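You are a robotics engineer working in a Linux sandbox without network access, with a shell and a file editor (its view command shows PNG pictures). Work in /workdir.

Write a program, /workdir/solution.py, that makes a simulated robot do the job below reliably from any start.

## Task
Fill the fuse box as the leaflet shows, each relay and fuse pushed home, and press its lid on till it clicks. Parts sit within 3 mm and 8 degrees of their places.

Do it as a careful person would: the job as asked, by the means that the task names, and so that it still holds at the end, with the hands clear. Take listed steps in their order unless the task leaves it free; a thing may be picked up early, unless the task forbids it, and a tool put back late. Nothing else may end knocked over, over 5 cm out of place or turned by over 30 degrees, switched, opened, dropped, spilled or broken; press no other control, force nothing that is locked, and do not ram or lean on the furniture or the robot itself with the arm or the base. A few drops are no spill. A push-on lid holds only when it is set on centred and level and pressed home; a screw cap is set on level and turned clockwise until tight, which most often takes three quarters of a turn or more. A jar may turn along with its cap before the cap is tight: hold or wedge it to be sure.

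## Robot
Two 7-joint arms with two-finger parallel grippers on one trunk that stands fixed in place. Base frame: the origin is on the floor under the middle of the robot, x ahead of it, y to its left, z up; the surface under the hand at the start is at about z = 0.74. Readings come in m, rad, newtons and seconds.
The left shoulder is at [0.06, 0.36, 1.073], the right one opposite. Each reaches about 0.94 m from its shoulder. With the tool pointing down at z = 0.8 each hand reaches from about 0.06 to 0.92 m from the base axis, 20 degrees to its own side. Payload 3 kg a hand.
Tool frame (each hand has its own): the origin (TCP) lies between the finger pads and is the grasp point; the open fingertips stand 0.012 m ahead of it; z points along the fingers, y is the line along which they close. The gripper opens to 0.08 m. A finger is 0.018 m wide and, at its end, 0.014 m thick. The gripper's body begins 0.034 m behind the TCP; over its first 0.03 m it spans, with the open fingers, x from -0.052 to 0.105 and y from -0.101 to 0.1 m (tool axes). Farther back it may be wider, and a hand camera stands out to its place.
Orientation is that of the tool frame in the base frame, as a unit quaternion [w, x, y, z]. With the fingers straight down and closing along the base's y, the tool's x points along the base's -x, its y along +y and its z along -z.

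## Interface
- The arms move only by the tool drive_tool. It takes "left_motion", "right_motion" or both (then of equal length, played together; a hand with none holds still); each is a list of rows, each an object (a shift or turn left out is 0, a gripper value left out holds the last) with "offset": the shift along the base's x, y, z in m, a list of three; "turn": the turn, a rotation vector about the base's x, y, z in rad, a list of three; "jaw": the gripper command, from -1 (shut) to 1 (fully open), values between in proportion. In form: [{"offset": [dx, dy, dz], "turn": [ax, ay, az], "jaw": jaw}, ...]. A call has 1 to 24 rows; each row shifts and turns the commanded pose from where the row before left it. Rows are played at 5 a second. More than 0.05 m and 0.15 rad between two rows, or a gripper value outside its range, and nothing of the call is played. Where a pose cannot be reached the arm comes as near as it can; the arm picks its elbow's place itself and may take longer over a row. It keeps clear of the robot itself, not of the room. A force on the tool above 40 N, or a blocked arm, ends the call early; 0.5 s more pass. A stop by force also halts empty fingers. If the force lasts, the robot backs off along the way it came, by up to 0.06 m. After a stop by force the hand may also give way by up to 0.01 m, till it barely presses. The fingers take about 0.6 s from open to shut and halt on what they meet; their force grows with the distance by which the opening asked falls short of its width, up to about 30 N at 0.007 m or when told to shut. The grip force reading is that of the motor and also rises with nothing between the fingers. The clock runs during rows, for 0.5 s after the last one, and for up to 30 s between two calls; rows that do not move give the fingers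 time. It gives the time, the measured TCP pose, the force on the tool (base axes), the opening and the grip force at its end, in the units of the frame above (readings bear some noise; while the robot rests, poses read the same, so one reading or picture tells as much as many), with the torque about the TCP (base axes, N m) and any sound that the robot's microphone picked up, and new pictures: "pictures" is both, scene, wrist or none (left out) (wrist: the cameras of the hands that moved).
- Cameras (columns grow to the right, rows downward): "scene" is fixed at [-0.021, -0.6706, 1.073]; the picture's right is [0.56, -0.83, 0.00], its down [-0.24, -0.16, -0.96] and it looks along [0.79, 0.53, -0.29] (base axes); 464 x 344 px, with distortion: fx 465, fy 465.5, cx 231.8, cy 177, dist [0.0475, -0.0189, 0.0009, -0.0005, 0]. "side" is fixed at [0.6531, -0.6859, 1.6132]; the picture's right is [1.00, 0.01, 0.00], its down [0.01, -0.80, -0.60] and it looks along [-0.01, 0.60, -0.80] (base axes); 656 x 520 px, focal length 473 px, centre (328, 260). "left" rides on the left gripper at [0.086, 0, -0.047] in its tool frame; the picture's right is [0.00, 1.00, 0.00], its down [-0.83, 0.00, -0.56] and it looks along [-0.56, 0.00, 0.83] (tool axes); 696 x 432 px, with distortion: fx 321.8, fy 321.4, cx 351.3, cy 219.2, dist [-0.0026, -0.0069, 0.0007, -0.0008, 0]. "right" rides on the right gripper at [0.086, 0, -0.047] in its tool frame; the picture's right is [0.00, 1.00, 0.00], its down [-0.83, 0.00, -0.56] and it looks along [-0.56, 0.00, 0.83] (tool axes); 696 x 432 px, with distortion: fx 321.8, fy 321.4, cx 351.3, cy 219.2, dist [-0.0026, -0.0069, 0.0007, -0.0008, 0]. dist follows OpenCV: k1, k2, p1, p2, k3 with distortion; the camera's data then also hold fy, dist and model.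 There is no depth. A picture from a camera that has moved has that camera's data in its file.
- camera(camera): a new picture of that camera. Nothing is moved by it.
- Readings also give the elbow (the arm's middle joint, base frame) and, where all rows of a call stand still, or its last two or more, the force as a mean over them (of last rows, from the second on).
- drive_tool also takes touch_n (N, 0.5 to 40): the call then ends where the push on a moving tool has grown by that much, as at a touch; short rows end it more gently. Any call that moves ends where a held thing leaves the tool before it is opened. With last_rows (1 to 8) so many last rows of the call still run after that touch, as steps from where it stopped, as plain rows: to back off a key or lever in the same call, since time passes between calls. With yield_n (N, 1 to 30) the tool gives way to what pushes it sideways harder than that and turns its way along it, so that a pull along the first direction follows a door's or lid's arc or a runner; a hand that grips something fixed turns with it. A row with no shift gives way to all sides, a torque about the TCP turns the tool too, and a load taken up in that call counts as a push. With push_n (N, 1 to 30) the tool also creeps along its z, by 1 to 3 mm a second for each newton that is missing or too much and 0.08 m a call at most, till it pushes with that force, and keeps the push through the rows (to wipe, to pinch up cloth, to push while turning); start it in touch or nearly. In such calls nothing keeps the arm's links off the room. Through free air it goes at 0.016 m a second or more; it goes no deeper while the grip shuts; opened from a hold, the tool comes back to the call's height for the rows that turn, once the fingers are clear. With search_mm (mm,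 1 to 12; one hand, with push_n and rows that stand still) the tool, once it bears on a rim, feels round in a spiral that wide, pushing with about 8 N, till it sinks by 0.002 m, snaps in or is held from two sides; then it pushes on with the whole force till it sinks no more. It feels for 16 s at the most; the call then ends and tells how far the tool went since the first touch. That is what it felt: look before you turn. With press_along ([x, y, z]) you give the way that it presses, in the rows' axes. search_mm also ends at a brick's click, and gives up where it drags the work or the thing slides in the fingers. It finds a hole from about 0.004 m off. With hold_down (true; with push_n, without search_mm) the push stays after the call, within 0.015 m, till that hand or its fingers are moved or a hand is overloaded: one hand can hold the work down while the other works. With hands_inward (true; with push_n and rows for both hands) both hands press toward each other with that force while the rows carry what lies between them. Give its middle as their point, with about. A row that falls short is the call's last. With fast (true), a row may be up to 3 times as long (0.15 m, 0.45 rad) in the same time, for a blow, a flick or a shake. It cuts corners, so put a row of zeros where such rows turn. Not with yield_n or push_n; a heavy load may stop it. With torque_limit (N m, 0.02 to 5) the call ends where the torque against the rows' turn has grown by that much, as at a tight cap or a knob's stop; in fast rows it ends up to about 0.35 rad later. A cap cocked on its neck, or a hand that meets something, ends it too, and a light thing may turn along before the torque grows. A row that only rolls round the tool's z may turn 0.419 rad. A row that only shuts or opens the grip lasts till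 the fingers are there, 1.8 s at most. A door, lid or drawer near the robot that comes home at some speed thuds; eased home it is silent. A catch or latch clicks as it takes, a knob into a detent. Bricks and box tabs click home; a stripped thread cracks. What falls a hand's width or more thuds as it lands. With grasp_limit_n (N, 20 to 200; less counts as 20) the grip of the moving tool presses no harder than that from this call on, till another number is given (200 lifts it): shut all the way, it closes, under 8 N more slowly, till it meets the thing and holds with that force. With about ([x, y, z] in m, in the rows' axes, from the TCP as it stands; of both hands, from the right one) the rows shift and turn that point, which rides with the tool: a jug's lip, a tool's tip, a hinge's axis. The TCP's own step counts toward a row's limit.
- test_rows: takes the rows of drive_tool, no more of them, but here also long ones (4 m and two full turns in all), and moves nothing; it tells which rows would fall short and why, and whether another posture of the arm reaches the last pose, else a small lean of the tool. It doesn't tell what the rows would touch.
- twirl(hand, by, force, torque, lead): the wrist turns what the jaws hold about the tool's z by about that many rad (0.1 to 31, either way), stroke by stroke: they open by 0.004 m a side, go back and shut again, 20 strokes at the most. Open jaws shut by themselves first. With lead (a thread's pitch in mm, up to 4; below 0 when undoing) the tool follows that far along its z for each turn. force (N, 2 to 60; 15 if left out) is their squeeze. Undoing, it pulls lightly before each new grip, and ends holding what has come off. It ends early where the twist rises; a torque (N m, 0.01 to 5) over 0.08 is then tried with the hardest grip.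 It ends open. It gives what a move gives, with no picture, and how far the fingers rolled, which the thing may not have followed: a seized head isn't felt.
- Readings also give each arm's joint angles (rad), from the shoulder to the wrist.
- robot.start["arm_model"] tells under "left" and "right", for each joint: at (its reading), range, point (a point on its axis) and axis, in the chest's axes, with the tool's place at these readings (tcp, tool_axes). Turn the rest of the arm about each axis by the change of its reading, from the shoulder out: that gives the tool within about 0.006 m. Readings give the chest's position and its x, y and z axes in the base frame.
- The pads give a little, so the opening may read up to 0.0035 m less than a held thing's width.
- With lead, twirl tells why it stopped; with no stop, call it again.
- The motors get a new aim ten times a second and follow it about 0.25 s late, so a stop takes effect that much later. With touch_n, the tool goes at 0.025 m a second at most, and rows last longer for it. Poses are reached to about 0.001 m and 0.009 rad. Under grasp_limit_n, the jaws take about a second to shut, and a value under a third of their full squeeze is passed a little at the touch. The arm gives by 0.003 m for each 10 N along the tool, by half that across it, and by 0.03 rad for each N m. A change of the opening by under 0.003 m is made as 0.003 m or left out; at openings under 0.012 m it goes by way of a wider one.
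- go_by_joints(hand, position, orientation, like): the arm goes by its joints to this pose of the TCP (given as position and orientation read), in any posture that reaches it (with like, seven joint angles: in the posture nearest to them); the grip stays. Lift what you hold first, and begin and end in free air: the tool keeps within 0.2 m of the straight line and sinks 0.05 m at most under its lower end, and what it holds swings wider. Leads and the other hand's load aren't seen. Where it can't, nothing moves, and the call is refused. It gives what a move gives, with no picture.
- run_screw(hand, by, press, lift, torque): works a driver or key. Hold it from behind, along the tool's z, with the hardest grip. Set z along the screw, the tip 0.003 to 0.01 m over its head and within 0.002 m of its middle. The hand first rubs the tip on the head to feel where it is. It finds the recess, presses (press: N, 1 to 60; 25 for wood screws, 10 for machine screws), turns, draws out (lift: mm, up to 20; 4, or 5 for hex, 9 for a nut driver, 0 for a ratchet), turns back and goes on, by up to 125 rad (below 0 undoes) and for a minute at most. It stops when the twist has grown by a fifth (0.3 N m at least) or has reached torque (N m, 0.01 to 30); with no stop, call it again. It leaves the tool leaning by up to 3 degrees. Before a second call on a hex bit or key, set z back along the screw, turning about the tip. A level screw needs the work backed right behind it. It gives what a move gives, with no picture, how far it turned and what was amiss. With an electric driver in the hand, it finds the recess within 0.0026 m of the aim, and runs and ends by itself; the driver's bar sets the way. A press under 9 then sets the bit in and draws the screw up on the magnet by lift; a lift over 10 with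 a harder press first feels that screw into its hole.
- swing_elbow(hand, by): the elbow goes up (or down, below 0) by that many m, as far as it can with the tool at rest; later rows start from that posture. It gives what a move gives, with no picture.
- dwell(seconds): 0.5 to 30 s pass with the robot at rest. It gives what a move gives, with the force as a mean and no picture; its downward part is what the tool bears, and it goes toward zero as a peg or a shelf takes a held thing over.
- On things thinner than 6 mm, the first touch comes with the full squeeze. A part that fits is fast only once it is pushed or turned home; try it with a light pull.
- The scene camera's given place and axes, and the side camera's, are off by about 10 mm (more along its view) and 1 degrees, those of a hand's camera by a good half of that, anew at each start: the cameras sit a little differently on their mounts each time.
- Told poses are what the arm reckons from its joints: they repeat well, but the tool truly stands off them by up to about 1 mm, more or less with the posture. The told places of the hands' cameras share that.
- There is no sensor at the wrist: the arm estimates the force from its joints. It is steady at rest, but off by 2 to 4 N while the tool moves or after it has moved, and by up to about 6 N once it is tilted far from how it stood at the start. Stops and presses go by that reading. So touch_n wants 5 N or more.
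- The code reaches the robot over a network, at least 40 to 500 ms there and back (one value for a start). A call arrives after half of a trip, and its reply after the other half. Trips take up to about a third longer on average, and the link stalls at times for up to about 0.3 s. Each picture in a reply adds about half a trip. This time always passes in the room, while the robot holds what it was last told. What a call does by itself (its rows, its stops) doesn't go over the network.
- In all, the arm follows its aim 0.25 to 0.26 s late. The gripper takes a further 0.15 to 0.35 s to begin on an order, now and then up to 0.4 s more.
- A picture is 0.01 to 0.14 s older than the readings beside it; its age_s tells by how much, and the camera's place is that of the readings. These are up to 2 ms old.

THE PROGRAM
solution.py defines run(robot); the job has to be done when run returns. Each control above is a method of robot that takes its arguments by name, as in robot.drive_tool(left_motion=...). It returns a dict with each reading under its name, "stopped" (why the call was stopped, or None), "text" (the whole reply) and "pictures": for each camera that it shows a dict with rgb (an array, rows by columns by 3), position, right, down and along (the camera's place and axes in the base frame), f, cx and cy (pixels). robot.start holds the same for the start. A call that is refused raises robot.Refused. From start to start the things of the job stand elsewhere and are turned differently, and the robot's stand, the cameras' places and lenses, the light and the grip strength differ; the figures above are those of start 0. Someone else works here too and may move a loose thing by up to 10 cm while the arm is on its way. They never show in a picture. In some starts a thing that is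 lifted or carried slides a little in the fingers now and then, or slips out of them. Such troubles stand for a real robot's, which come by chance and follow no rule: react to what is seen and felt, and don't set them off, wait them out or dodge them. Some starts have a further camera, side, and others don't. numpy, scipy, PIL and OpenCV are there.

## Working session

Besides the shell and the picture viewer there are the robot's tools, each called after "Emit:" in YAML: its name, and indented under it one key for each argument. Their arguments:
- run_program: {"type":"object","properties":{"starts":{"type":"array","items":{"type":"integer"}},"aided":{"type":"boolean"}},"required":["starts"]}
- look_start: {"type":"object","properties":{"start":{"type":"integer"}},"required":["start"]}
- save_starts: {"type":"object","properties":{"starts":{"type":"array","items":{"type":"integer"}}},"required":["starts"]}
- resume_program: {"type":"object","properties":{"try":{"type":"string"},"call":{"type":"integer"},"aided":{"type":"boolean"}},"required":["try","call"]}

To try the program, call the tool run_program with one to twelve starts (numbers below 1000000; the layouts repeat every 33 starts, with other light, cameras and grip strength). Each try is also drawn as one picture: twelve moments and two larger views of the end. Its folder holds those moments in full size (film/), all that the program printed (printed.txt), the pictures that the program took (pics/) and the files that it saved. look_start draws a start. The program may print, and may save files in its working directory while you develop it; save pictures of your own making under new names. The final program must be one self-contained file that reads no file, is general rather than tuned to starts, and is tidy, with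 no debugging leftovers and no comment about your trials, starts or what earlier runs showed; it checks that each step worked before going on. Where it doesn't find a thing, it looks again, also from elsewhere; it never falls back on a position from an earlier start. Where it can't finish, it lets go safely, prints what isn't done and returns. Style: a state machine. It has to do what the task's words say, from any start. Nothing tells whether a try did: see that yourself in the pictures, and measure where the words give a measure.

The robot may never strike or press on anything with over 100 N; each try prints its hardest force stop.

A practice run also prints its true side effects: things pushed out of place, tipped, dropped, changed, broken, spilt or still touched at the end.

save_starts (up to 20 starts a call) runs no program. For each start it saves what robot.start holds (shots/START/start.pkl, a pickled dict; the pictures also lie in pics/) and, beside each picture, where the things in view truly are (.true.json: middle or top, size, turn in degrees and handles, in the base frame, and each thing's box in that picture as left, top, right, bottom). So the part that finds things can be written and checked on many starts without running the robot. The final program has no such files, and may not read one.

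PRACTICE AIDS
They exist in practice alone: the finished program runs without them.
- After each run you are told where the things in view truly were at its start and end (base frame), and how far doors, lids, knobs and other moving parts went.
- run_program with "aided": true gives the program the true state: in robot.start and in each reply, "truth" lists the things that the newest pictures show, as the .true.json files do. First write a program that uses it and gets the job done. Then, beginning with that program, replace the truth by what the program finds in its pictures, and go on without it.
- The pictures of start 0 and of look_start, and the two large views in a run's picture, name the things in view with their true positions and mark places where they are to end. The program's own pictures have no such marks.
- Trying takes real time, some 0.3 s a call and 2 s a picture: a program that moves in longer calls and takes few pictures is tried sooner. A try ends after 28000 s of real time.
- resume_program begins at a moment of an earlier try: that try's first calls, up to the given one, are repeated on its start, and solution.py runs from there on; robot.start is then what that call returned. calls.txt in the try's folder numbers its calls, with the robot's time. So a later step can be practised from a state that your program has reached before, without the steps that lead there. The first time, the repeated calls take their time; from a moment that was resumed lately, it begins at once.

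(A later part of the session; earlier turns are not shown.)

```bash
cd /workdir && cat src/f_arms.py
```

```text
# --------------------------------------------------------------- the arms

SHOULDER = {hand: vec(0.06, 0.36 * SIDE[hand], 1.073) for hand in HANDS}
FULL_OPENING = 0.08
EASY_POSTURE = [-0.4, -0.35, -0.2, 2.7, -0.1, 0.8, -0.9]


def arm_state(hand, pose):
    """Distance from shoulder to wrist, and the last joint's angle, at a tool pose."""
    away = pose.into(SHOULDER[hand]) + EZ * 0.207
    stretch = math.hypot(math.hypot(away[0], away[1]) - 0.088, away[2])
    roll = wrap(SIDE[hand] * math.atan2(away[1], away[0]) + 45 * DEG) - 45 * DEG
    return stretch, roll


def in_reach(hand, pose, slack=0.0):
    """Each millimetre of slack in the stretch also keeps the last joint 0.01 rad off its stops."""
    stretch, roll = arm_state(hand, pose)
    return 0.28 < stretch < 0.705 - slack and abs(roll + 46 * DEG) < 149 * DEG - 10 * slack


def lean_and_yaw(hand, pose):
    """A tool's axes as a lean from straight down and a yaw inside the wrist's range."""
    axis = np.cross(-EZ, pose.R[:, 2])
    lean = unit(axis) * math.atan2(np.linalg.norm(axis), -pose.R[2, 2])
    yaw = Pose(R=rot(-lean) @ pose.R @ pointing_down().T).yaw
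    away = pose.p - SHOULDER[hand]
    middle = math.atan2(away[1], away[0]) - SIDE[hand] * 45 * DEG
    return lean, middle + wrap(yaw - middle)


def glide(hand, start, end, step=0.045, turn=0.135):
    """Poses from start (left out) to end, never turning through the wrist's stop."""
    (lean0, yaw0), (lean1, yaw1) = lean_and_yaw(hand, start), lean_and_yaw(hand, end)
    if np.linalg.norm(rotvec_of(end.R @ start.R.T)) < 20 * DEG:
        yaw1 = yaw0 + wrap(yaw1 - yaw0)
    lean0, lean1 = rot(-EZ * yaw0) @ lean0, rot(-EZ * yaw1) @ lean1
    swing = math.hypot(np.linalg.norm(lean1 - lean0), yaw1 - yaw0) * 1.05
    count = max(1, math.ceil(max(np.linalg.norm(end.p - start.p) / step, swing / turn)))
    while True:
        poses = [Pose(start.p + (end.p - start.p) * t,
                      rot(EZ * (yaw0 + (yaw1 - yaw0) * t)) @ rot(lean0 + (lean1 - lean0) * t) @ pointing_down())
                 for t in np.arange(1, count + 1) / count]
        if all(np.linalg.norm(rotvec_of(b.R @ a.R.T)) < 0.148 for a, b in zip([start] + poses, poses)):
            return poses
        count += 1


class Interrupted(Exception):
    """A move through free air did not get to its end."""


class FellShort(Interrupted):
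    """The end of a move was out of reach."""


class Arms:
    """The robot's controls, in the frame that the calibrated cameras measure in."""

    def __init__(self, robot):
        self.robot, self.reading = robot, robot.start
        self.mounting = {hand: (TOLD_MOUNT, TOLD_MOUNT, np.zeros(3)) for hand in HANDS}
        self.bias = {hand: np.zeros(3) for hand in HANDS}
        self.ordered = {hand: self.told(hand) for hand in HANDS}
        self.ranges = {hand: np.array(robot.start["arm_model"][hand]["range"]) for hand in HANDS}
        self.clicks, self.shortfalls = 0, Counter()

    def told(self, hand):
        w, x, y, z = self.reading[hand + "_orientation"]
        return Pose(self.reading[hand + "_position"], Rotation.from_quat([x, y, z, w]).as_matrix())

    def pose(self, hand):
        return self.told(hand).moved(self.bias[hand])

    def aim(self, hand):
        return self.ordered[hand].moved(self.bias[hand])

    def opening(self, hand):
        return self.reading[hand + "_gripper_width"]

    def force(self, hand):
        return np.array(self.reading[hand + "_force"], float)

    def look(self, hand):
        picture = self.robot.camera(camera=hand)["pictures"][hand]
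        view = View(picture, hand, self.opening(hand)).place(*self.mounting[hand])
        self.bias[hand] = view.tool.p - self.told(hand).p
        return view

    def play(self, motions, **options):
        self.reading = self.robot.drive_tool(**{hand + "_motion": rows for hand, rows in motions.items()}, **options)
        heard = str(self.reading.get("heard", ""))
        self.clicks += "snap" in heard or "click" in heard
        return self.reading["stopped"]

    def follow(self, paths, opening=None, step=0.045, **options):
        """Leads each hand through its list of poses. Returns why it stopped early, if it did."""
        motions = {}
        for hand, path in paths.items():
            stops = [self.aim(hand)] + path
            poses = stops[:1] + [pose for a, b in zip(stops, stops[1:]) for pose in glide(hand, a, b, step)]
            motions[hand] = [{"offset": (b.p - a.p).tolist(), "turn": rotvec_of(b.R @ a.R.T).tolist()}
                             for a, b in zip(poses, poses[1:])]
            if opening is not None:
                motions[hand][0]["jaw"] = jaw_command(opening)
        length = max(len(rows) for rows in motions.values())
        motions = {hand: rows + [{}] * (length - len(rows)) for hand, rows in motions.items()}
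        stopped = None
        for first in range(0, length, 24):
            stopped = stopped or self.play({h: rows[first:first + 24] for h, rows in motions.items()}, **options)
        for hand, path in paths.items():
            there = self.is_at(hand, path[-1]) and not stopped and "push_n" not in options
            self.ordered[hand] = path[-1].moved(-self.bias[hand]) if there else self.told(hand)
        return stopped

    def is_at(self, hand, pose):
        return np.linalg.norm(self.pose(hand).p - pose.p) < 25 * MM

    def go(self, hand, *path, **options):
        stopped = self.follow({hand: list(path)}, **options)
        if stopped:
            raise Interrupted(stopped)
        if not self.is_at(hand, path[-1]):
            self.shortfalls[hand] += 1
            raise FellShort
        self.shortfalls[hand] = 0

    def rise(self, hand, height, **options):
        self.go(hand, self.aim(hand).moved(EZ * height), **options)

    def settle(self, hand, goal, point=EZ * TIP):
        """Goes to a pose, and makes up for the arm's error till a point in the hand is where it belongs."""
        self.go(hand, goal, step=0.012)
        for _ in range(3):
            miss = goal.of(point) - self.pose(hand).of(point)
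            if np.linalg.norm(miss * (1, 1, 0.4)) < 0.6 * MM:
                break
            self.go(hand, self.aim(hand).moved(miss))

    def feel(self, hand, shift, force):
        """Moves slowly by a shift, unless the tool meets something. Tells whether it did."""
        return bool(self.follow({hand: [self.aim(hand).moved(shift)]}, step=3 * MM, touch_n=force))

    def feel_in(self, hand):
        """Feels round with the held part for the socket under it and pushes it in. Tells whether it snapped."""
        clicks = self.clicks
        self.play({hand: [{}] * 5}, push_n=30, search_mm=5, press_along=[0, 0, -1])
        self.ordered[hand] = self.told(hand)
        return self.clicks > clicks

    def push_down(self, hand, travel):
        """Pushes on step by step till there is a click, or a firm resistance. Tells whether it clicked."""
        clicks = self.clicks
        for _ in range(math.ceil(travel / (2.5 * MM))):
            stopped = self.follow({hand: [self.aim(hand).moved(-EZ * 2.5 * MM)]}, step=1.3 * MM)
            if stopped or self.clicks > clicks or self.force(hand)[2] > 32:
                break
        self.follow({hand: [self.pose(hand)]})
        return self.clicks > clicks

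    def pull_free(self, hand, weight=0.0):
        """Draws a held thing up in small steps, and tells whether it came. One that is stuck
        is put back, since the box would come along with it."""
        start = self.aim(hand)
        for _ in range(5):
            self.follow({hand: [self.aim(hand).moved(EZ * 3 * MM)]})
            if self.force(hand)[2] < -4.5 - weight:
                self.follow({hand: [start]})
                return False
        return True

    def joints(self, hand):
        return self.reading[hand + "_joint angles"]

    def is_stuck(self, hand):
        """Whether a joint has come to its stop, or the arm falls short time and again."""
        return np.abs(self.ranges[hand].T - self.joints(hand)).min() < 0.06 or self.shortfalls[hand] > 1

    def unwind(self, hand, goal):
        """Goes to a pose by the joints, which brings elbow and wrist back. The way has to be free."""
        goal, self.shortfalls[hand] = goal.moved(-self.bias[hand]), 0
        x, y, z, w = Rotation.from_matrix(goal.R).as_quat().tolist()
        try:
            self.reading = self.robot.go_by_joints(hand=hand, position=goal.p.tolist(), orientation=[w, x, y, z],
                                                   like=EASY_POSTURE)
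        except self.robot.Refused as refusal:  #dev
            say('REFUSED', refusal)  #dev
        except self.robot.Refused:
            return
        self.ordered[hand] = self.told(hand)
        log('unwind', hand, self.reading[hand + "_joint angles"], (self.told(hand).p - goal.p) / MM, self.reading['stopped'])  #dev
        if self.reading["stopped"]:
            raise Interrupted(self.reading["stopped"])

    def set_opening(self, hand, opening):
        self.play({hand: [{"jaw": jaw_command(opening)}]})
        return self.opening(hand)


def jaw_command(opening):
    return float(np.clip(2 * opening / FULL_OPENING - 1, -1, 1))


def aimed_at(target, axes, distance):
    """The tool pose with these axes whose camera has the target a little above its middle."""
    sight = TOLD_MOUNT.of(vec(0, -0.09, 1) * distance)
    return Pose(target - axes @ sight, axes)


def pulled_in(hand, pose):
    """The pose, brought toward the shoulder as far as the arm's reach demands."""
    while arm_state(hand, pose)[0] > 0.68:
        pose = pose.moved(unit((SHOULDER[hand] - pose.p) * (1, 1, 0)) * 0.01)
    return pose
```

```bash
cd /workdir && cat src/g_plan.py
```

```text
# ---------------------------------------------------------------- planning

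class Scene:
    """What is known to stand on the bench."""

    def __init__(self, deck):
        self.deck, self.leaflet, self.lid = deck, None, None
        self.loose, self.seated = [], {}

    @property
    def bench(self):
        return self.deck @ Pose(-EZ * DECK_HEIGHT)

    @property
    def floor(self):
        return self.deck.p[2] - DECK_HEIGHT

    def screen(self, lid=True):
        """The large things, behind which a part may be hidden."""
        blocks = (BOX + HOLDERS + CORNERS + BINS).at(self.bench)
        if self.leaflet:
            blocks += LEAFLET.at(self.leaflet)
        if self.lid and lid:
            blocks += LID.blocks.at(self.lid).grown(4 * MM)
        return Blocks.join([blocks] + [part.bulk for part in self.seated.values()])

    def in_time_seated(self, kind):
        """What will stand on the deck by the end of the leaflet's step for a kind of part."""
        return Blocks.join(socket.kind.bulk.at(self.deck @ socket.place) for socket in SOCKETS
                           if KINDS.index(socket.kind) <= KINDS.index(kind))

    def on_deck(self, part):
        return part.middle[2] > self.deck.p[2]

    def lid_on_seat(self):
        lid = self.bench.inv() @ self.lid
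        return np.all(np.abs(lid.p - EZ * LID_SEAT) < 3 * MM) and abs(wrap(lid.yaw, math.pi)) < 2 * DEG

    def parts_but(self, part):
        return Blocks.join(other.bulk for other in self.loose if other is not part)

    def obstacles(self, but=None, lid=True):
        blocks = self.screen(lid) + (MAT + PLATES + BOLTS).at(self.bench) + self.parts_but(but)
        return blocks + LEAFLET.at(self.leaflet).grown(8 * MM) if self.leaflet else blocks


@dataclass
class Grasp:
    hand: str
    pose: Pose       # of the tool
    width: float     # of the thing between the fingers
    opening: float   # of the fingers on their way in
    direct: bool     # whether the other hand can take the part over from it
    cost: float
    end: Pose = None  # of the tool, once a thing is dragged clear or the lid is on


def upright(obstacles):
    """The obstacles without the mat."""
    return obstacles[obstacles.halves.max(1) < MAT.halves.max()]


def clearance(pose, obstacles, inner, outer=None):
    """The least gap between a hand and the obstacles; the palm is to keep a little farther off."""
    return (fingers(inner, outer) + PALM.grown(2.5 * MM)).at(pose).gaps(obstacles).min()


def reaches(hand, pose, rise=0.06, slack=0.0):
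    return pose.p[1] * SIDE[hand] > -0.26 and all(in_reach(hand, pose.moved(EZ * up), slack) for up in (0, rise))


def tool_axes(closing, ahead):
    closing = unit(closing)
    ahead = unit(ahead - closing * (ahead @ closing))
    return np.array([np.cross(closing, ahead), closing, ahead]).T


def direct_poses(kind, pose):
    """Grasps from above, by the sides of the housing's foot, with the camera over the contacts."""
    up = np.abs(pose.R[2]).argmax()
    if up == 2 or abs(pose.R[2, up]) < math.cos(12 * DEG):
        return
    top = pose.R[:, up] * np.sign(pose.R[2, up])
    axes = tool_axes(np.cross(top, pose.R[:, 2]), -top)
    deepest = min(kind.size[up] - 2.2 * MM, 21 * MM)
    for less in vec(0, 1, 2) * MM:
        place = pose.of(EZ * kind.giver_mm * MM) + top * (kind.size[up] / 2 - deepest + less + TIP)
        yield less / MM, Pose(place, axes), kind.size[1 - up], 0.0


def other_poses(kind, pose, dearest):
    """All sorts of grasps of a part, each as (cost, tool pose, width, further room it needs)."""
    size, up = kind.size, np.abs(pose.R[2]).argmax()
    top = pose.R[:, up] * np.sign(pose.R[2, up])
    for across in (axis for axis in range(3) if axis != up):
        along, middle = 3 - up - across, pose.of(kind.middle)
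        width, least_bite, handicap = size[across], min(7 * MM, size[up] - 4 * MM), 0
        if across == 2:
            middle = middle - pose.R[:, 2] * kind.contact_mm * MM / 2
            width, least_bite, handicap = width + kind.contact_mm * MM, size[up] / 2 + 1.5 * MM, 4
        deepest = min(size[up] - 2.2 * MM, 21 * MM)
        bites = np.linspace(deepest, least_bite, 1 + math.ceil(max(deepest - least_bite, 0) / (2.5 * MM)))
        for sign, pitch, skew, roll, slide in itertools.product(
                (1, -1), (0, 15, -15, -30, -42, -52), range(-44, 45, 11), (0, 12, -12), (0, 0.25, -0.25)):
            cost = handicap + abs(pitch) / 12 + abs(skew) / 5 + abs(roll) / 2.5 + abs(slide) * 10
            if skew and roll or abs(skew) > 15 and slide or cost > dearest:
                continue
            axes = rot(top * skew * DEG) @ tool_axes(sign * pose.R[:, across], -top)
            axes = axes @ rot(EY * -pitch * DEG) @ rot(EX * roll * DEG)
            sunk = TIP * math.cos(pitch * DEG) + 9 * MM * abs(math.sin(pitch * DEG))
            sunk -= width / 2 * abs(math.sin(roll * DEG))
            room = (width * (1 / math.cos(skew * DEG) - 1) + size[up] * abs(math.sin(roll * DEG))
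                    + min(size[along], 19 * MM) * abs(math.tan(skew * DEG)))
            for bite in bites:
                place = middle + pose.R[:, along] * slide * size[along] + top * (size[up] / 2 - bite + sunk)
                yield cost + 4 * (deepest - bite) / deepest, Pose(place, axes), width, room


def cheapest_grasp(poses, hands, obstacles, direct):
    """The best of the grasps that a hand reaches without touching anything else, or None."""
    best = None
    for cost, pose, width, room in sorted(poses, key=lambda item: item[0]):
        if best and cost >= best.cost:
            break
        able = [hand for hand in hands if reaches(hand, pose)]
        for margin in vec(6, 4, 2.5) * MM if able else ():
            opening = min(width + room + 2 * margin, FULL_OPENING)
            gap = clearance(pose, obstacles, width, opening)
            if gap > 1 * MM and opening > width + room + 4 * MM:
                hand = min(able, key=lambda h: arm_state(h, pose)[0])
                total = cost + (6 - margin / MM) * 0.7 + 2 * max(2 - gap / MM, 0)
                if best is None or total < best.cost:
                    best = Grasp(hand, pose, width, opening, direct, total)
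                break
    return best


def inserting_axes(hand, deck):
    """The fingers close from front to back, and the camera stands on the hand's own side."""
    return pointing_down(deck.yaw - SIDE[hand] * 90 * DEG)


def givers_for(socket, deck):
    """The hands whose fellow reaches a socket."""
    place = deck.of(socket.place.p + EZ * 22 * MM)
    return [OTHER[hand] for hand in HANDS if reaches(hand, Pose(place, inserting_axes(hand, deck)), 0.07)]


def plan_pick(part, givers, obstacles, dearest):
    """A grasp from which the part can be handed over, else one by which it can be moved, else None."""
    kind, near = part.kind, obstacles[obstacles.distances(part.middle) < 0.3]
    return (cheapest_grasp(direct_poses(kind, part.pose), givers, near, True)
            or cheapest_grasp(other_poses(kind, part.pose, dearest), HANDS, near, False))


def hand_blocks(pose, opening, load):
    return Blocks.join([fingers(opening), PALM, load]).at(pose)


def plan_route(hand, start, goal, opening, load, obstacles, deck):
    """Poses from one place in free air to another: straight if that is clear, else higher, else by the front."""
    best = (-np.inf, None)
    ends = min(hand_blocks(pose, opening, load).gaps(obstacles).min() for pose in (start, goal))
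    for by_front, lift in itertools.product((False, True), (None, 0.0, 0.05, 0.12)):
        level = max(start.p[2], goal.p[2]) + (lift or 0)
        first, last = (Pose((*pose.p[:2], level), pose.R) for pose in (start, goal))
        front = vec(max(deck.p[0] - 0.12, 0.5), np.clip((start.p[1] + goal.p[1]) / 2, -0.35, 0.35), level)
        path = [first, *([Pose(front, start.R), Pose(front, goal.R)] if by_front else []), last, goal]
        path = [goal] if lift is None else path
        path = [b for a, b in zip([start] + path, path)
                if np.linalg.norm(b.p - a.p) > 0.1 * MM or not np.allclose(a.R, b.R, atol=1e-3)] or [goal]
        poses = [pose for a, b in zip([start] + path, path) for pose in glide(hand, a, b, 0.025)]
        gap = Blocks.join(hand_blocks(pose, opening, load) for pose in poses).gaps(obstacles).min()
        gap -= 3 * max(max(arm_state(hand, pose)[0] for pose in poses) - 0.708, 0)
        if gap >= min(20 * MM, ends - 1 * MM):
            return path
        best = max(best, (gap, path), key=lambda item: item[0])
    return best[1]


def plan_put_down(hand, tool, part, held, opening, givers, scene):
    """A tool pose that lays a held part on a free spot from which a giver can take it directly.
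    A part that is held upright is leant over, so that it tips onto its side."""
    kind, standing = part.kind, upright(scene.obstacles(part))
    axes = laid_on(0, kind, tool @ held).R
    grip = Pose(R=pointing_down(0, -55 * DEG) if abs(axes[2, 2]) > 0.5 else axes @ held.R.T)
    lowest = min(kind.bulk.at(grip @ held).corners()[..., 2].min(),
                 hand_blocks(grip, opening, NO_BLOCKS).corners()[..., 2].min() - 1 * MM)
    options, yaw = [], lean_and_yaw(hand, tool)[1]
    for x, y, turn in itertools.product(np.arange(-0.27, -0.13, 0.025), np.arange(-0.3, 0.31, 0.03), range(0, 360, 20)):
        pose = flat_pose(scene.deck.p[0] + x, y, scene.floor - lowest, turn * DEG) @ grip
        if reaches(hand, pose):
            cost = np.linalg.norm(pose.p - tool.p) + 0.04 * abs(lean_and_yaw(hand, pose)[1] - yaw) + 1.5 * abs(x + 0.2)
            options.append((cost + (not well_placed(hand, pose)), pose))
    options = [pose for _, pose in sorted(options, key=lambda item: item[0])]
    for room, pose in itertools.product((30 * MM, 15 * MM, 5 * MM), options):
        laid = laid_on(scene.floor, kind, pose @ held)
        if standing.distances(laid.of(kind.middle)).min() < room + 20 * MM:
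            continue
        picks = [pick for _, pick, _, _ in direct_poses(kind, laid)][:1]
        if (all(any(reaches(giver, pick) and well_placed(giver, pick) for giver in givers)
                and clearance(pick, standing, 0.045) > room / 3 for pick in picks)
                and clearance(pose, standing, opening) > room / 3):
            return pose
    return max(options, key=lambda pose: clearance(pose, standing, opening))


def well_placed(hand, pose):
    """Whether the wrist is well away from its stops and from the trunk."""
    stretch, roll = arm_state(hand, pose)
    return 0.3 < stretch < 0.68 and -165 * DEG < roll < 70 * DEG and pose.of(-EZ * 0.2)[0] > 0.28


def plan_handover(giver, kind, held, deck):
    """Poses of the giver and the taker, and the part's pose in the taker's hand; None if they would touch."""
    taker, side = OTHER[giver], SIDE[giver]
    place = vec(max(deck.p[0] - 0.16, 0.46), 0.05 * side, deck.p[2] + 0.06)
    offer = Pose(place, rot(-EX * side * 45 * DEG) @ pointing_down(-side * 90 * DEG))
    giving = (fingers(width_between_pads(kind, held)) + PALM).at(offer)
    options = []
    for higher, choice in itertools.product((0, 1.5, 3, 4.5), kind.equals(held)):
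        grip = Pose(EZ * (kind.taker_mm + higher) * MM, tool_axes(EX, -EZ))
        take = offer @ choice @ grip
        gap = (fingers(kind.size[0], kind.size[0] + 8 * MM) + PALM).at(take).gaps(giving).min()
        if gap > 0.5 * MM and well_placed(taker, take) and take.R[2, 2] < -0.4:
            cost = higher + 2 * abs(choice.R[1, 0]) + abs(arm_state(taker, take)[1] + 30 * DEG)
            options.append((cost, (offer, take, grip.inv())))
    return min(options, key=lambda item: item[0])[1] if options else None


def presses(spot, obstacles):
    """Ways to rest the shut fingertips, or one tip of the open hand, on a spot; the plainest first."""
    choices = itertools.product((0, 1, -1), range(-54, 37, 9), (0, 10, -10, 20, -20), range(0, 360, 10))
    for cost, finger, pitch, roll, yaw in sorted((3 * abs(c[0]) + abs(c[1]) / 12 + abs(c[2]) / 5, *c) for c in choices):
        axes, opening = pointing_down(yaw * DEG, pitch * DEG) @ rot(EX * roll * DEG), FULL_OPENING * abs(finger)
        aside = finger * (opening / 2 + 7 * MM) + np.sign(roll) * (7 if finger else 14) * MM
        pose = Pose(spot - axes @ vec(9 * MM * np.sign(pitch), aside, TIP), axes)
        able = [hand for hand in HANDS if reaches(hand, pose, slack=0.005)]
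        if able and clearance(pose, obstacles, opening) > 1.5 * MM:
            yield from (Grasp(hand, pose, 0, opening, False, 20 + cost) for hand in able)


def plan_drag(blocks, moves, obstacles, eased):
    """How a fingertip, pressed on a thing, draws it to where it can be grasped; or None.
    The moves are (spot, shift, turn), the best first; eased tells whether a motion is of use."""
    standing, ways = upright(obstacles), {}
    now = min(blocks.gaps(standing).min(), 2 * MM)
    for rub, (spot, shift, turn) in itertools.product((1 * MM, 5 * MM), moves):
        steps = [flat_pose(*spot + shift * t, turn * t) @ Pose(-spot) for t in np.linspace(1, 0, 8, endpoint=False)]
        if any(blocks.at(step).gaps(standing).min() < now - rub for step in steps) or not eased(steps[0]):
            continue
        if tuple(spot) not in ways:
            ways[tuple(spot)] = list(itertools.islice(presses(spot, obstacles + blocks.at(Pose(-EZ * 4 * MM))), 150))
        for way in ways[tuple(spot)]:
            flat = way.opening == 0 and way.pose.R[2, 2] < -0.98
            poses = (step @ way.pose for step in steps)
            if (flat or not turn) and all(reaches(way.hand, pose, slack=0.005)
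                                          and clearance(pose, obstacles, way.opening) > 1.5 * MM for pose in poses):
                return replace(way, end=steps[0] @ way.pose)
    return None


def plan_part_drag(part, obstacles, floor):
    kind, near = part.kind, obstacles[obstacles.distances(part.middle) < 0.5]
    roomy = near.grown(vec(3, 3, 0) * MM)
    up = np.abs(part.pose.R[2]).argmax()
    spot = part.middle + part.pose.R[:, up] * np.sign(part.pose.R[2, up]) * kind.size[up] / 2
    moves = [(spot, rot(EZ * heading * DEG)[:, 0] * far, turn * DEG) for far, turn, heading in itertools.product(
        (0.02, 0.04, 0.065, 0.095, 0.13, 0.18), (0, 40, -40), range(0, 360, 15)) if heading % 30 == 0 or not turn]

    def eased(motion):
        moved = replace(part, pose=laid_on(floor, kind, motion @ part.pose))
        return moved.bulk.gaps(upright(near)).min() > 6 * MM and plan_pick(moved, HANDS, roomy, dearest=5)

    def way_home(move):
        return min(np.linalg.norm(spot + move[1] - SHOULDER[hand]) for hand in HANDS)

    onward = sorted((move for move in moves if not move[2] and np.linalg.norm(move[1]) < 0.1), key=way_home)
    return plan_drag(part.bulk, moves, near, eased) or plan_drag(part.bulk, onward, near, lambda motion: True)


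def handle_grips():
    """Grasps of the lid's handle in the lid's frame, the plainest first. Leaning the hand, taking the
    handle near one end, or taking it by its two ends are all ways to reach farther."""
    choices = [(abs(pitch) + abs(aside) + 45 * (turn % 180 == 0), turn, pitch, aside) for turn, pitch, aside
               in itertools.product(range(0, 360, 90), range(-36, 25, 4), (0, 12, -12, 23, -23))
               if turn % 180 or not aside]
    for _, turn, pitch, aside in sorted(choices):
        sunk = TIP * math.cos(pitch * DEG) + 9 * MM * abs(math.sin(pitch * DEG))
        yield Pose((0, aside * MM, LID_TOP + 3 * MM + sunk), pointing_down(turn * DEG, pitch * DEG))


HANDLE_GRIPS = list(handle_grips())


def plan_lid_grasp(lid, scene, slack):
    """A grasp of the lid's handle, which ends at the tool pose that seats the lid on the box; or None."""
    obstacles = scene.obstacles(lid=False)
    for grip, hand in itertools.product(HANDLE_GRIPS, HANDS):
        take, width = lid @ grip, 2 * np.abs(grip.R[:, 1]) @ LID.blocks.halves[1]
        opening = min(width + 20 * MM, FULL_OPENING)
        if (reaches(hand, take, 0.1, slack)
                and clearance(take, obstacles + LID.blocks[:1].at(lid), width, opening) > 2 * MM):
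            for give in (scene.bench @ flat_pose(0, 0, LID_SEAT, turn) @ grip for turn in (0, math.pi)):
                if reaches(hand, give, 0.07, slack) and clearance(give, obstacles, width, opening) > 5 * MM:
                    return Grasp(hand, take, width, opening, True, 0, give)
    return None


def plan_lid_drag(scene, eased, toward):
    """A drag of the lid, from near its edge and straight away from its middle, to the pose nearest to a point
    that eased accepts. The lid lags behind the fingertip, so a little less of the way has to do as well."""
    lid, moves = scene.lid, []
    for far, heading in itertools.product(np.arange(0.03, 0.15, 0.01), range(0, 360, 15)):
        way = rot(EZ * heading * DEG)[:, 0]
        inset = np.min((LID.blocks.halves[0, :2] - 22 * MM) / np.maximum(np.abs(way[:2]), 1e-6))
        moves.append((lid.of(way * inset + EZ * LID_TOP), lid.R @ way * far, 0))
    moves.sort(key=lambda move: np.linalg.norm(lid.p + move[1] - toward))
    return plan_drag(LID.blocks.at(lid), moves, scene.obstacles(lid=False),
                     lambda motion: eased((motion @ lid).moved(-unit(motion.p) * 12 * MM)) and eased(motion @ lid))


def plan_lid_fetch(scene):
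    """A grasp of the lid well within reach, else a drag toward the robot, else any grasp; or None."""
    shoulder = min(SHOULDER.values(), key=lambda point: np.linalg.norm(scene.lid.p - point))
    nearer = np.linalg.norm(scene.lid.p - shoulder) - 0.02
    return (plan_lid_grasp(scene.lid, scene, 0.02)
            or plan_lid_drag(scene, lambda lid: np.linalg.norm(lid.p - shoulder) < nearer, shoulder)
            or plan_lid_grasp(scene.lid, scene, 0.0)
            or plan_lid_drag(scene, lambda lid: plan_lid_grasp(lid, scene, 0.005), scene.lid.p))
```

```bash
cd /workdir && sed -n 1,330p src/h_job.py
```

```text
# ------------------------------------------------------- the state machine

class State(Enum):
    FIND_BOX = auto()
    CALIBRATE = auto()
    SURVEY = auto()
    CHOOSE = auto()
    SEARCH = auto()
    MAKE_ROOM = auto()
    APPROACH = auto()
    DRAG = auto()
    PICK = auto()
    PUT_DOWN = auto()
    HAND_OVER = auto()
    INSERT = auto()
    PRESS_PART = auto()
    FIND_LID = auto()
    TAKE_LID = auto()
    SET_LID = auto()
    PRESS_LID = auto()
    RECOVER = auto()
    LEAVE = auto()
    DONE = auto()


HOVER = 0.06
EMPTY = 5 * MM          # fingers that shut to less than this hold nothing
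PLAIN_GRASP = 8         # the cost up to which a grasp is preferred to dragging the part clear
PARKED = {hand: Pose((0.37, 0.6 * SIDE[hand], 0.98), pointing_down(-SIDE[hand] * 20 * DEG)) for hand in HANDS}
WORK_AREA = (0.63, 0, 0.79), (0.15, 0.25)       # where the box is looked for: middle, and reach along x and y
WHOLE_BENCH = (-0.35, 0.44), (-0.6, 0.6)        # x and y from the middle of the box
NEAR_STANDS = [(-0.22, 0.33, 0.3, 0, 0), (-0.02, 0.36, 0.28, -90, -25), (-0.02, 0.1, 0.28, -90, -25),
               (-0.24, 0.13, 0.26, 0, -20)]
FAR_STANDS = [(0.05, 0.3, 0.25, 0, 0), (0.1, 0.45, 0.25, -45, 0)]
FRONT_STANDS = [(-0.15, 0.05, 0.25, -30, -5), (-0.28, 0.2, 0.28, 0, -30)]
STAND_SHIFTS = [(0, 0, 0, 0, 0), (-0.02, 0.06, 0.02, -15, -6), (-0.02, -0.05, 0, 10, 6)]


class Job:
    """Each state is a method of the same name that does one step, checks it and names the next state."""

    def __init__(self, robot):
        self.arms, self.scene = Arms(robot), None
        self.views, self.tries, self.given_up = [], Counter(), set()
        self.socket = self.part = self.grasp = None     # the work in hand; no part means the lid
        self.holder = self.held = None                  # which hand holds it, and its pose in that hand
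        self.lost_at = self.lid_left_at = None
        self.surveyed = self.lid_on = False
        self.in_doubt = False                           # whether something may lie where it is not known to
        self.stand_shifts = itertools.cycle(STAND_SHIFTS)

    def run(self):
        state = State.FIND_BOX
        while state is not State.DONE:
            log('==', state.name, self.arms.reading['clock'], self.socket)  #dev
            checkpoint(self, state)  #dev
            try:
                state = getattr(self, state.name.lower())()
            except (Interrupted, self.arms.robot.Refused, ValueError):
                if not issubclass(sys.exc_info()[0], Interrupted): say(traceback.format_exc())  #dev
                say('INT', state.name, NCALL[0], str(sys.exc_info()[1]).split('): ')[-1][:18].replace('the held thing lef', 'slip') or 'short')  #dev
                state = State.DONE if state is State.LEAVE and not self.again("leave", 2) else State.RECOVER
        self.report()

    def again(self, what, limit):
        """Counts a try at something and tells whether it is still within the limit."""
        self.tries[what] += 1
        return self.tries[what] <= limit

    def report(self):
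        missing = [str(socket) for socket in SOCKETS if not self.scene or socket not in self.scene.seated]
        undone = [f"the {name} is not in" for name in missing] + ["the lid is not on"] * (not self.lid_on)
        print("Not done: " + "; ".join(undone) if undone else "All parts are pushed home and the lid is on.")

    # Moving about

    def load(self, hand):
        if hand != self.holder:
            return NO_BLOCKS
        return (self.part.kind.bulk if self.part else LID.blocks).at(self.held)

    def travel(self, hand, goal, opening=None):
        other = OTHER[hand]
        obstacles = (self.scene.obstacles(self.part if self.holder else None)
                     + hand_blocks(self.arms.aim(other), self.arms.opening(other), self.load(other)))
        widest = max(self.arms.opening(hand), opening or 0)
        route = plan_route(hand, self.arms.aim(hand), goal, widest, self.load(hand), obstacles, self.scene.deck)
        self.arms.go(hand, *route, opening=opening)
        if self.holder and self.arms.opening(self.holder) < EMPTY:
            raise Interrupted("the hand is empty")

    def park(self, hand):
        if np.linalg.norm(self.arms.aim(hand).p - PARKED[hand].p) > 0.02:
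            self.travel(hand, PARKED[hand])
        if abs(self.arms.joints(hand)[2]) > 0.8 or abs(self.arms.joints(hand)[4]) > 1.5:
            self.arms.unwind(hand, PARKED[hand])

    def send(self, hand, goal, opening=None):
        """Takes a hand somewhere once the other one is out of the way. An upper arm
        that has wound itself round is first unwound at its own parking place."""
        self.park(OTHER[hand])
        if not -1.3 < self.arms.joints(hand)[2] < (2.0 if hand == self.holder else 1.4):
            log('WOUND', NCALL[0])  #dev
            self.park(hand)
        self.travel(hand, goal, opening)

    def descend(self, grasp, beyond=0.0):
        """Lowers a hand gently onto a grasp. Tells how far above it the hand has ended."""
        hand = grasp.hand
        self.send(hand, grasp.pose.moved(EZ * (HOVER - 15 * MM)), grasp.opening)
        self.arms.settle(hand, grasp.pose.moved(EZ * 27 * MM))
        self.arms.feel(hand, EZ * (grasp.pose.p[2] - beyond - self.arms.pose(hand).p[2]), 6)
        log('descend', (self.arms.pose(hand).p - grasp.pose.p) / MM, self.arms.reading['stopped'])  #dev
        return self.arms.pose(hand).p[2] - grasp.pose.p[2]

    def still_holds(self):
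        return self.arms.set_opening(self.holder, 0) >= EMPTY

    def let_go(self, opening):
        hand, self.holder = self.holder, None
        self.arms.set_opening(hand, opening)
        self.arms.rise(hand, HOVER)

    def press(self, hand, spot):
        """Presses on a spot with the shut fingertips. Tells whether that clicked, and how high the spot then is."""
        pose = Pose(spot + EZ * TIP, inserting_axes(hand, self.scene.deck))
        self.descend(Grasp(hand, pose, 0, 0, False, 0), 4 * MM)
        clicked = self.arms.push_down(hand, 25 * MM)
        height = self.arms.pose(hand).p[2] - pose.p[2]
        self.arms.rise(hand, HOVER)
        say('PRESS', clicked, round(height / MM, 1))  #dev
        return clicked, height

    # Looking about

    def look_from(self, hand, pose, opening=None):
        with suppress(FellShort):
            self.arms.go(hand, pulled_in(hand, pose), opening=opening)
        self.views.append(self.arms.look(hand))
        return self.views[-1]

    def look_over(self, hand, stands):
        """Pictures from above, each with the camera at (x, y, z) from the deck and the tool at (yaw, pitch)."""
        for x, y, z, yaw, pitch in stands:
            axes = pointing_down(yaw * SIDE[hand] * DEG, pitch * DEG)
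            self.look_from(hand, Pose(self.scene.deck.p + vec(x, y * SIDE[hand], z) - axes @ TOLD_MOUNT.p, axes))

    def look_round(self, target, distance):
        """Pictures of a place from three sides."""
        hand = min(HANDS, key=lambda h: np.linalg.norm(target - SHOULDER[h]))
        self.views, obstacles = [], self.scene.obstacles()
        for yaw, pitch in ((0, -15), (-70, -10), (45, -5)):
            pose = pulled_in(hand, aimed_at(target, pointing_down(SIDE[hand] * yaw * DEG, pitch * DEG), distance))
            pose.p[0] = max(pose.p[0], 0.36)
            while clearance(pose, obstacles, FULL_OPENING) < 0.02:
                pose = pose.moved(vec(-0.01, 0, 0.005))
            with suppress(FellShort):
                self.send(hand, pose, FULL_OPENING)
            self.views.append(self.arms.look(hand))

    def look_everywhere(self):
        """Pictures of the whole bench, each time from slightly different stands."""
        self.views = []
        stands = np.array(NEAR_STANDS + FAR_STANDS + FRONT_STANDS) + next(self.stand_shifts)
        for hand in HANDS:
            self.send(hand, PARKED[hand], FULL_OPENING)
            self.look_over(hand, stands)

    def find_box(self):
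        if not self.again("box", 3):
            return State.LEAVE
        pitch, yaw = ((12, 25), (0, 35), (20, 10))[self.tries["box"] - 1]
        self.arms.follow({hand: [Pose((0.42, 0.2 * side, 1.06), pointing_down(-side * yaw * DEG, pitch * DEG))]
                          for hand, side in SIDE.items()})
        self.views = [self.arms.look(hand) for hand in HANDS]
        score, _, deck = max((rough_box(view, *WORK_AREA) for view in self.views), key=lambda match: match[0])
        self.scene = Scene(deck)
        log('box', score, deck.p)  #dev
        return State.CALIBRATE if score > 0.12 else State.FIND_BOX

    def calibrate(self):
        """Each hand looks over its half of the bench, and at the box from five sides."""
        rough, solved = self.scene.deck, {}
        self.arms.follow({hand: [PARKED[hand]] for hand in HANDS})
        for hand in HANDS:
            side, sightings = SIDE[hand], []
            self.look_over(hand, NEAR_STANDS)
            for yaw, pitch, roll, opening in ((0, 5, 0, 0.08), (40, -15, 0, 0.05), (-45, -10, -20, 0.05),
                                              (-90, 10, 0, 0.08), (-90, -20, 0, 0.08)):
                axes = pointing_down(yaw * side * DEG, pitch * DEG) @ rot(EX * roll * side * DEG)
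                view = self.look_from(hand, aimed_at(rough.p, axes, 0.21), opening)
                _, guess, deck = rough_box(view, rough.p, (0.04, 0.04))
                camera = camera_over_deck(view, guess)
                if camera:
                    sightings.append((view, camera))
            self.arms.go(hand, self.arms.aim(hand).moved(EZ * 0.05), PARKED[hand])
            if len(sightings) < 3:
                return State.FIND_BOX
            solved[hand] = solve_mount(sightings, deck)
        decks = [deck for _, _, deck in solved.values()]
        self.scene = Scene(flat_pose(*np.mean([deck.p for deck in decks], 0), np.mean([deck.yaw for deck in decks])))
        for hand, (told_mount, mount, deck) in solved.items():
            self.arms.mounting[hand] = told_mount, mount, self.scene.deck.p - deck.p
            self.arms.bias[hand] = self.scene.deck.p - deck.p
        for view in self.views:
            view.place(*self.arms.mounting[view.hand])
        log('deck', self.scene.deck.p, self.scene.deck.yaw, self.arms.bias)  #dev
        return State.SURVEY

    def survey(self):
        scene = self.scene
        self.look_over("right", FAR_STANDS)
        scene.leaflet = find_leaflet(self.views, scene.bench, scene.screen())
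        if not scene.leaflet and self.again("leaflet", 1):
            self.look_everywhere()
            return State.SURVEY
        scene.lid = find_lid(self.views, scene.bench, scene.screen(lid=False))
        self.note_parts(*WHOLE_BENCH)
        self.surveyed = True
        log('parts', len(scene.loose), scene.leaflet is not None, scene.lid is not None, sum(p.awkward for p in scene.loose))  #dev
        return State.CHOOSE

    def note_parts(self, xs, ys):
        """Adds the lacking parts that the newest pictures show to the scene."""
        scene = self.scene
        found = find_parts(self.views, scene.bench, scene.screen(), xs, ys, self.open_sockets(), scene.loose)
        scene.loose += found
        for part in found:
            in_time = scene.obstacles(part) + scene.in_time_seated(part.kind)
            part.awkward = scene.on_deck(part) or not plan_pick(part, HANDS, in_time, PLAIN_GRASP)
        return found

    def note_parts_afresh(self):
        """A falling part may have pushed others away, so old places count only where nothing new is known."""
        scene = self.scene
        remembered, scene.loose = scene.loose, []
        found = self.note_parts(*WHOLE_BENCH)
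        for part in remembered:
            if (any(part.suits(socket) for socket in lacking(self.open_sockets(), scene.loose))
                    and part.bulk.gaps(scene.parts_but(part)).min() > -3 * MM):
                scene.loose.append(part)
        return found

    def forget_moved_twins(self):
        """A part of the same sort that has been moved would else be taken for the lost one."""
        scene = self.scene
        for twin in [part for part in scene.loose if part.suits(self.part)]:
            if is_gone(twin, self.views, scene.screen() + scene.parts_but(twin)):
                say('TWINGONE', NCALL[0])  #dev
                scene.loose.remove(twin)

    def search(self):
        """Looks for lacking parts: round the place where one was last seen, and failing that everywhere."""
        if self.lost_at is None:
            self.look_everywhere()
            found, self.in_doubt = self.note_parts_afresh(), False
        else:
            self.look_round(self.lost_at, 0.28)
            self.forget_moved_twins()
            x, y, _ = self.scene.bench.into(self.lost_at)
            found = self.note_parts((max(x - 0.22, WHOLE_BENCH[0][0]), x + 0.22), (y - 0.22, y + 0.22))
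            self.in_doubt |= any(self.part.suits(socket) for socket in lacking(self.open_sockets(), self.scene.loose))
        for part in found:
            part.just_found = True
        if len(found) > 3: say('FOUNDALL', NCALL[0], len(found), len(self.scene.loose), len(self.open_sockets()), round(min(p.score for p in found), 2))  #dev
        (log if len(found) > 3 or len(found) == 1 and found[0].score > 0.66 and found[0].middle[2] < 0.762 else say)('FOUND', NCALL[0], self.lost_at is None, [(p.colour, p.kind.name[:3], round(float(p.score), 2), (p.middle / MM).round().astype(int).tolist(), p.pose.R[2].round(1).tolist()) for p in found])  #dev
        for view in self.views: keep('search', self, found[0].pose if found else None, view)  #dev
        self.lost_at = None
        return State.CHOOSE

    # The parts

    def open_sockets(self):
        return [socket for socket in SOCKETS if socket not in self.scene.seated and socket not in self.given_up]

    def givers(self, part):
        return givers_for(next(socket for socket in self.open_sockets() if part.suits(socket)), self.scene.deck)

    def plan(self, parts):
        """The part that is easiest to get at, and how: by a plain grasp, by a drag, or by any grasp."""
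        scene = self.scene

        def pick(part, dearest):
            fumbled = self.tries["pick", part] >= 2 and dearest == PLAIN_GRASP
            return None if fumbled else plan_pick(part, self.givers(part), scene.obstacles(part), dearest)

        for planner in (lambda part: pick(part, PLAIN_GRASP),
                        lambda part: plan_part_drag(part, scene.obstacles(part), scene.floor),
                        lambda part: pick(part, math.inf)):
            options = [(part, grasp) for part in parts if (grasp := planner(part))]
            if options:
                return min(options, key=lambda option: option[1].cost + 10 * (not option[1].direct))
        return parts[0], None

    def choose(self):
        """Takes up the leaflet's next socket; but first the parts that a fuller box would shut in."""
        sockets = self.open_sockets()
        if not sockets:
            self.part = None
            return State.LEAVE if self.given_up else State.FIND_LID
        if self.in_doubt:
            return State.SEARCH
        self.socket = sockets[0]
        wanted = [part for part in self.scene.loose if any(part.suits(socket) for socket in sockets)]
        parts = [part for part in wanted if part.awkward]
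        if not (parts and self.again("clearing", 40)):
            parts = [part for part in wanted if part.suits(self.socket)]
            if not (self.again(self.socket, 14) and (parts or self.again(("search", self.socket), 2))):
                self.given_up.add(self.socket)
                return State.CHOOSE
        if not parts:
            self.in_doubt = True
            return State.SEARCH
        self.part, self.grasp = self.plan(parts)
        return State.APPROACH if self.grasp else State.MAKE_ROOM

    def make_room(self):
        """No hand gets at the part, so what lies next to it is moved away."""
        scene, middle = self.scene, self.part.middle
        say('ROOM', self.part.colour, self.part.kind.name)  #dev

        def lid_distance(lid):
            return LID.blocks.at(lid).distances(middle).min()

        if scene.lid and 0.015 < lid_distance(scene.lid) < 0.1 and self.again(("lid from", self.part), 1):
            enough = lid_distance(scene.lid) + 0.05
            self.grasp = plan_lid_drag(scene, lambda lid: lid_distance(lid) > enough, scene.lid.p)
            if self.grasp:
```

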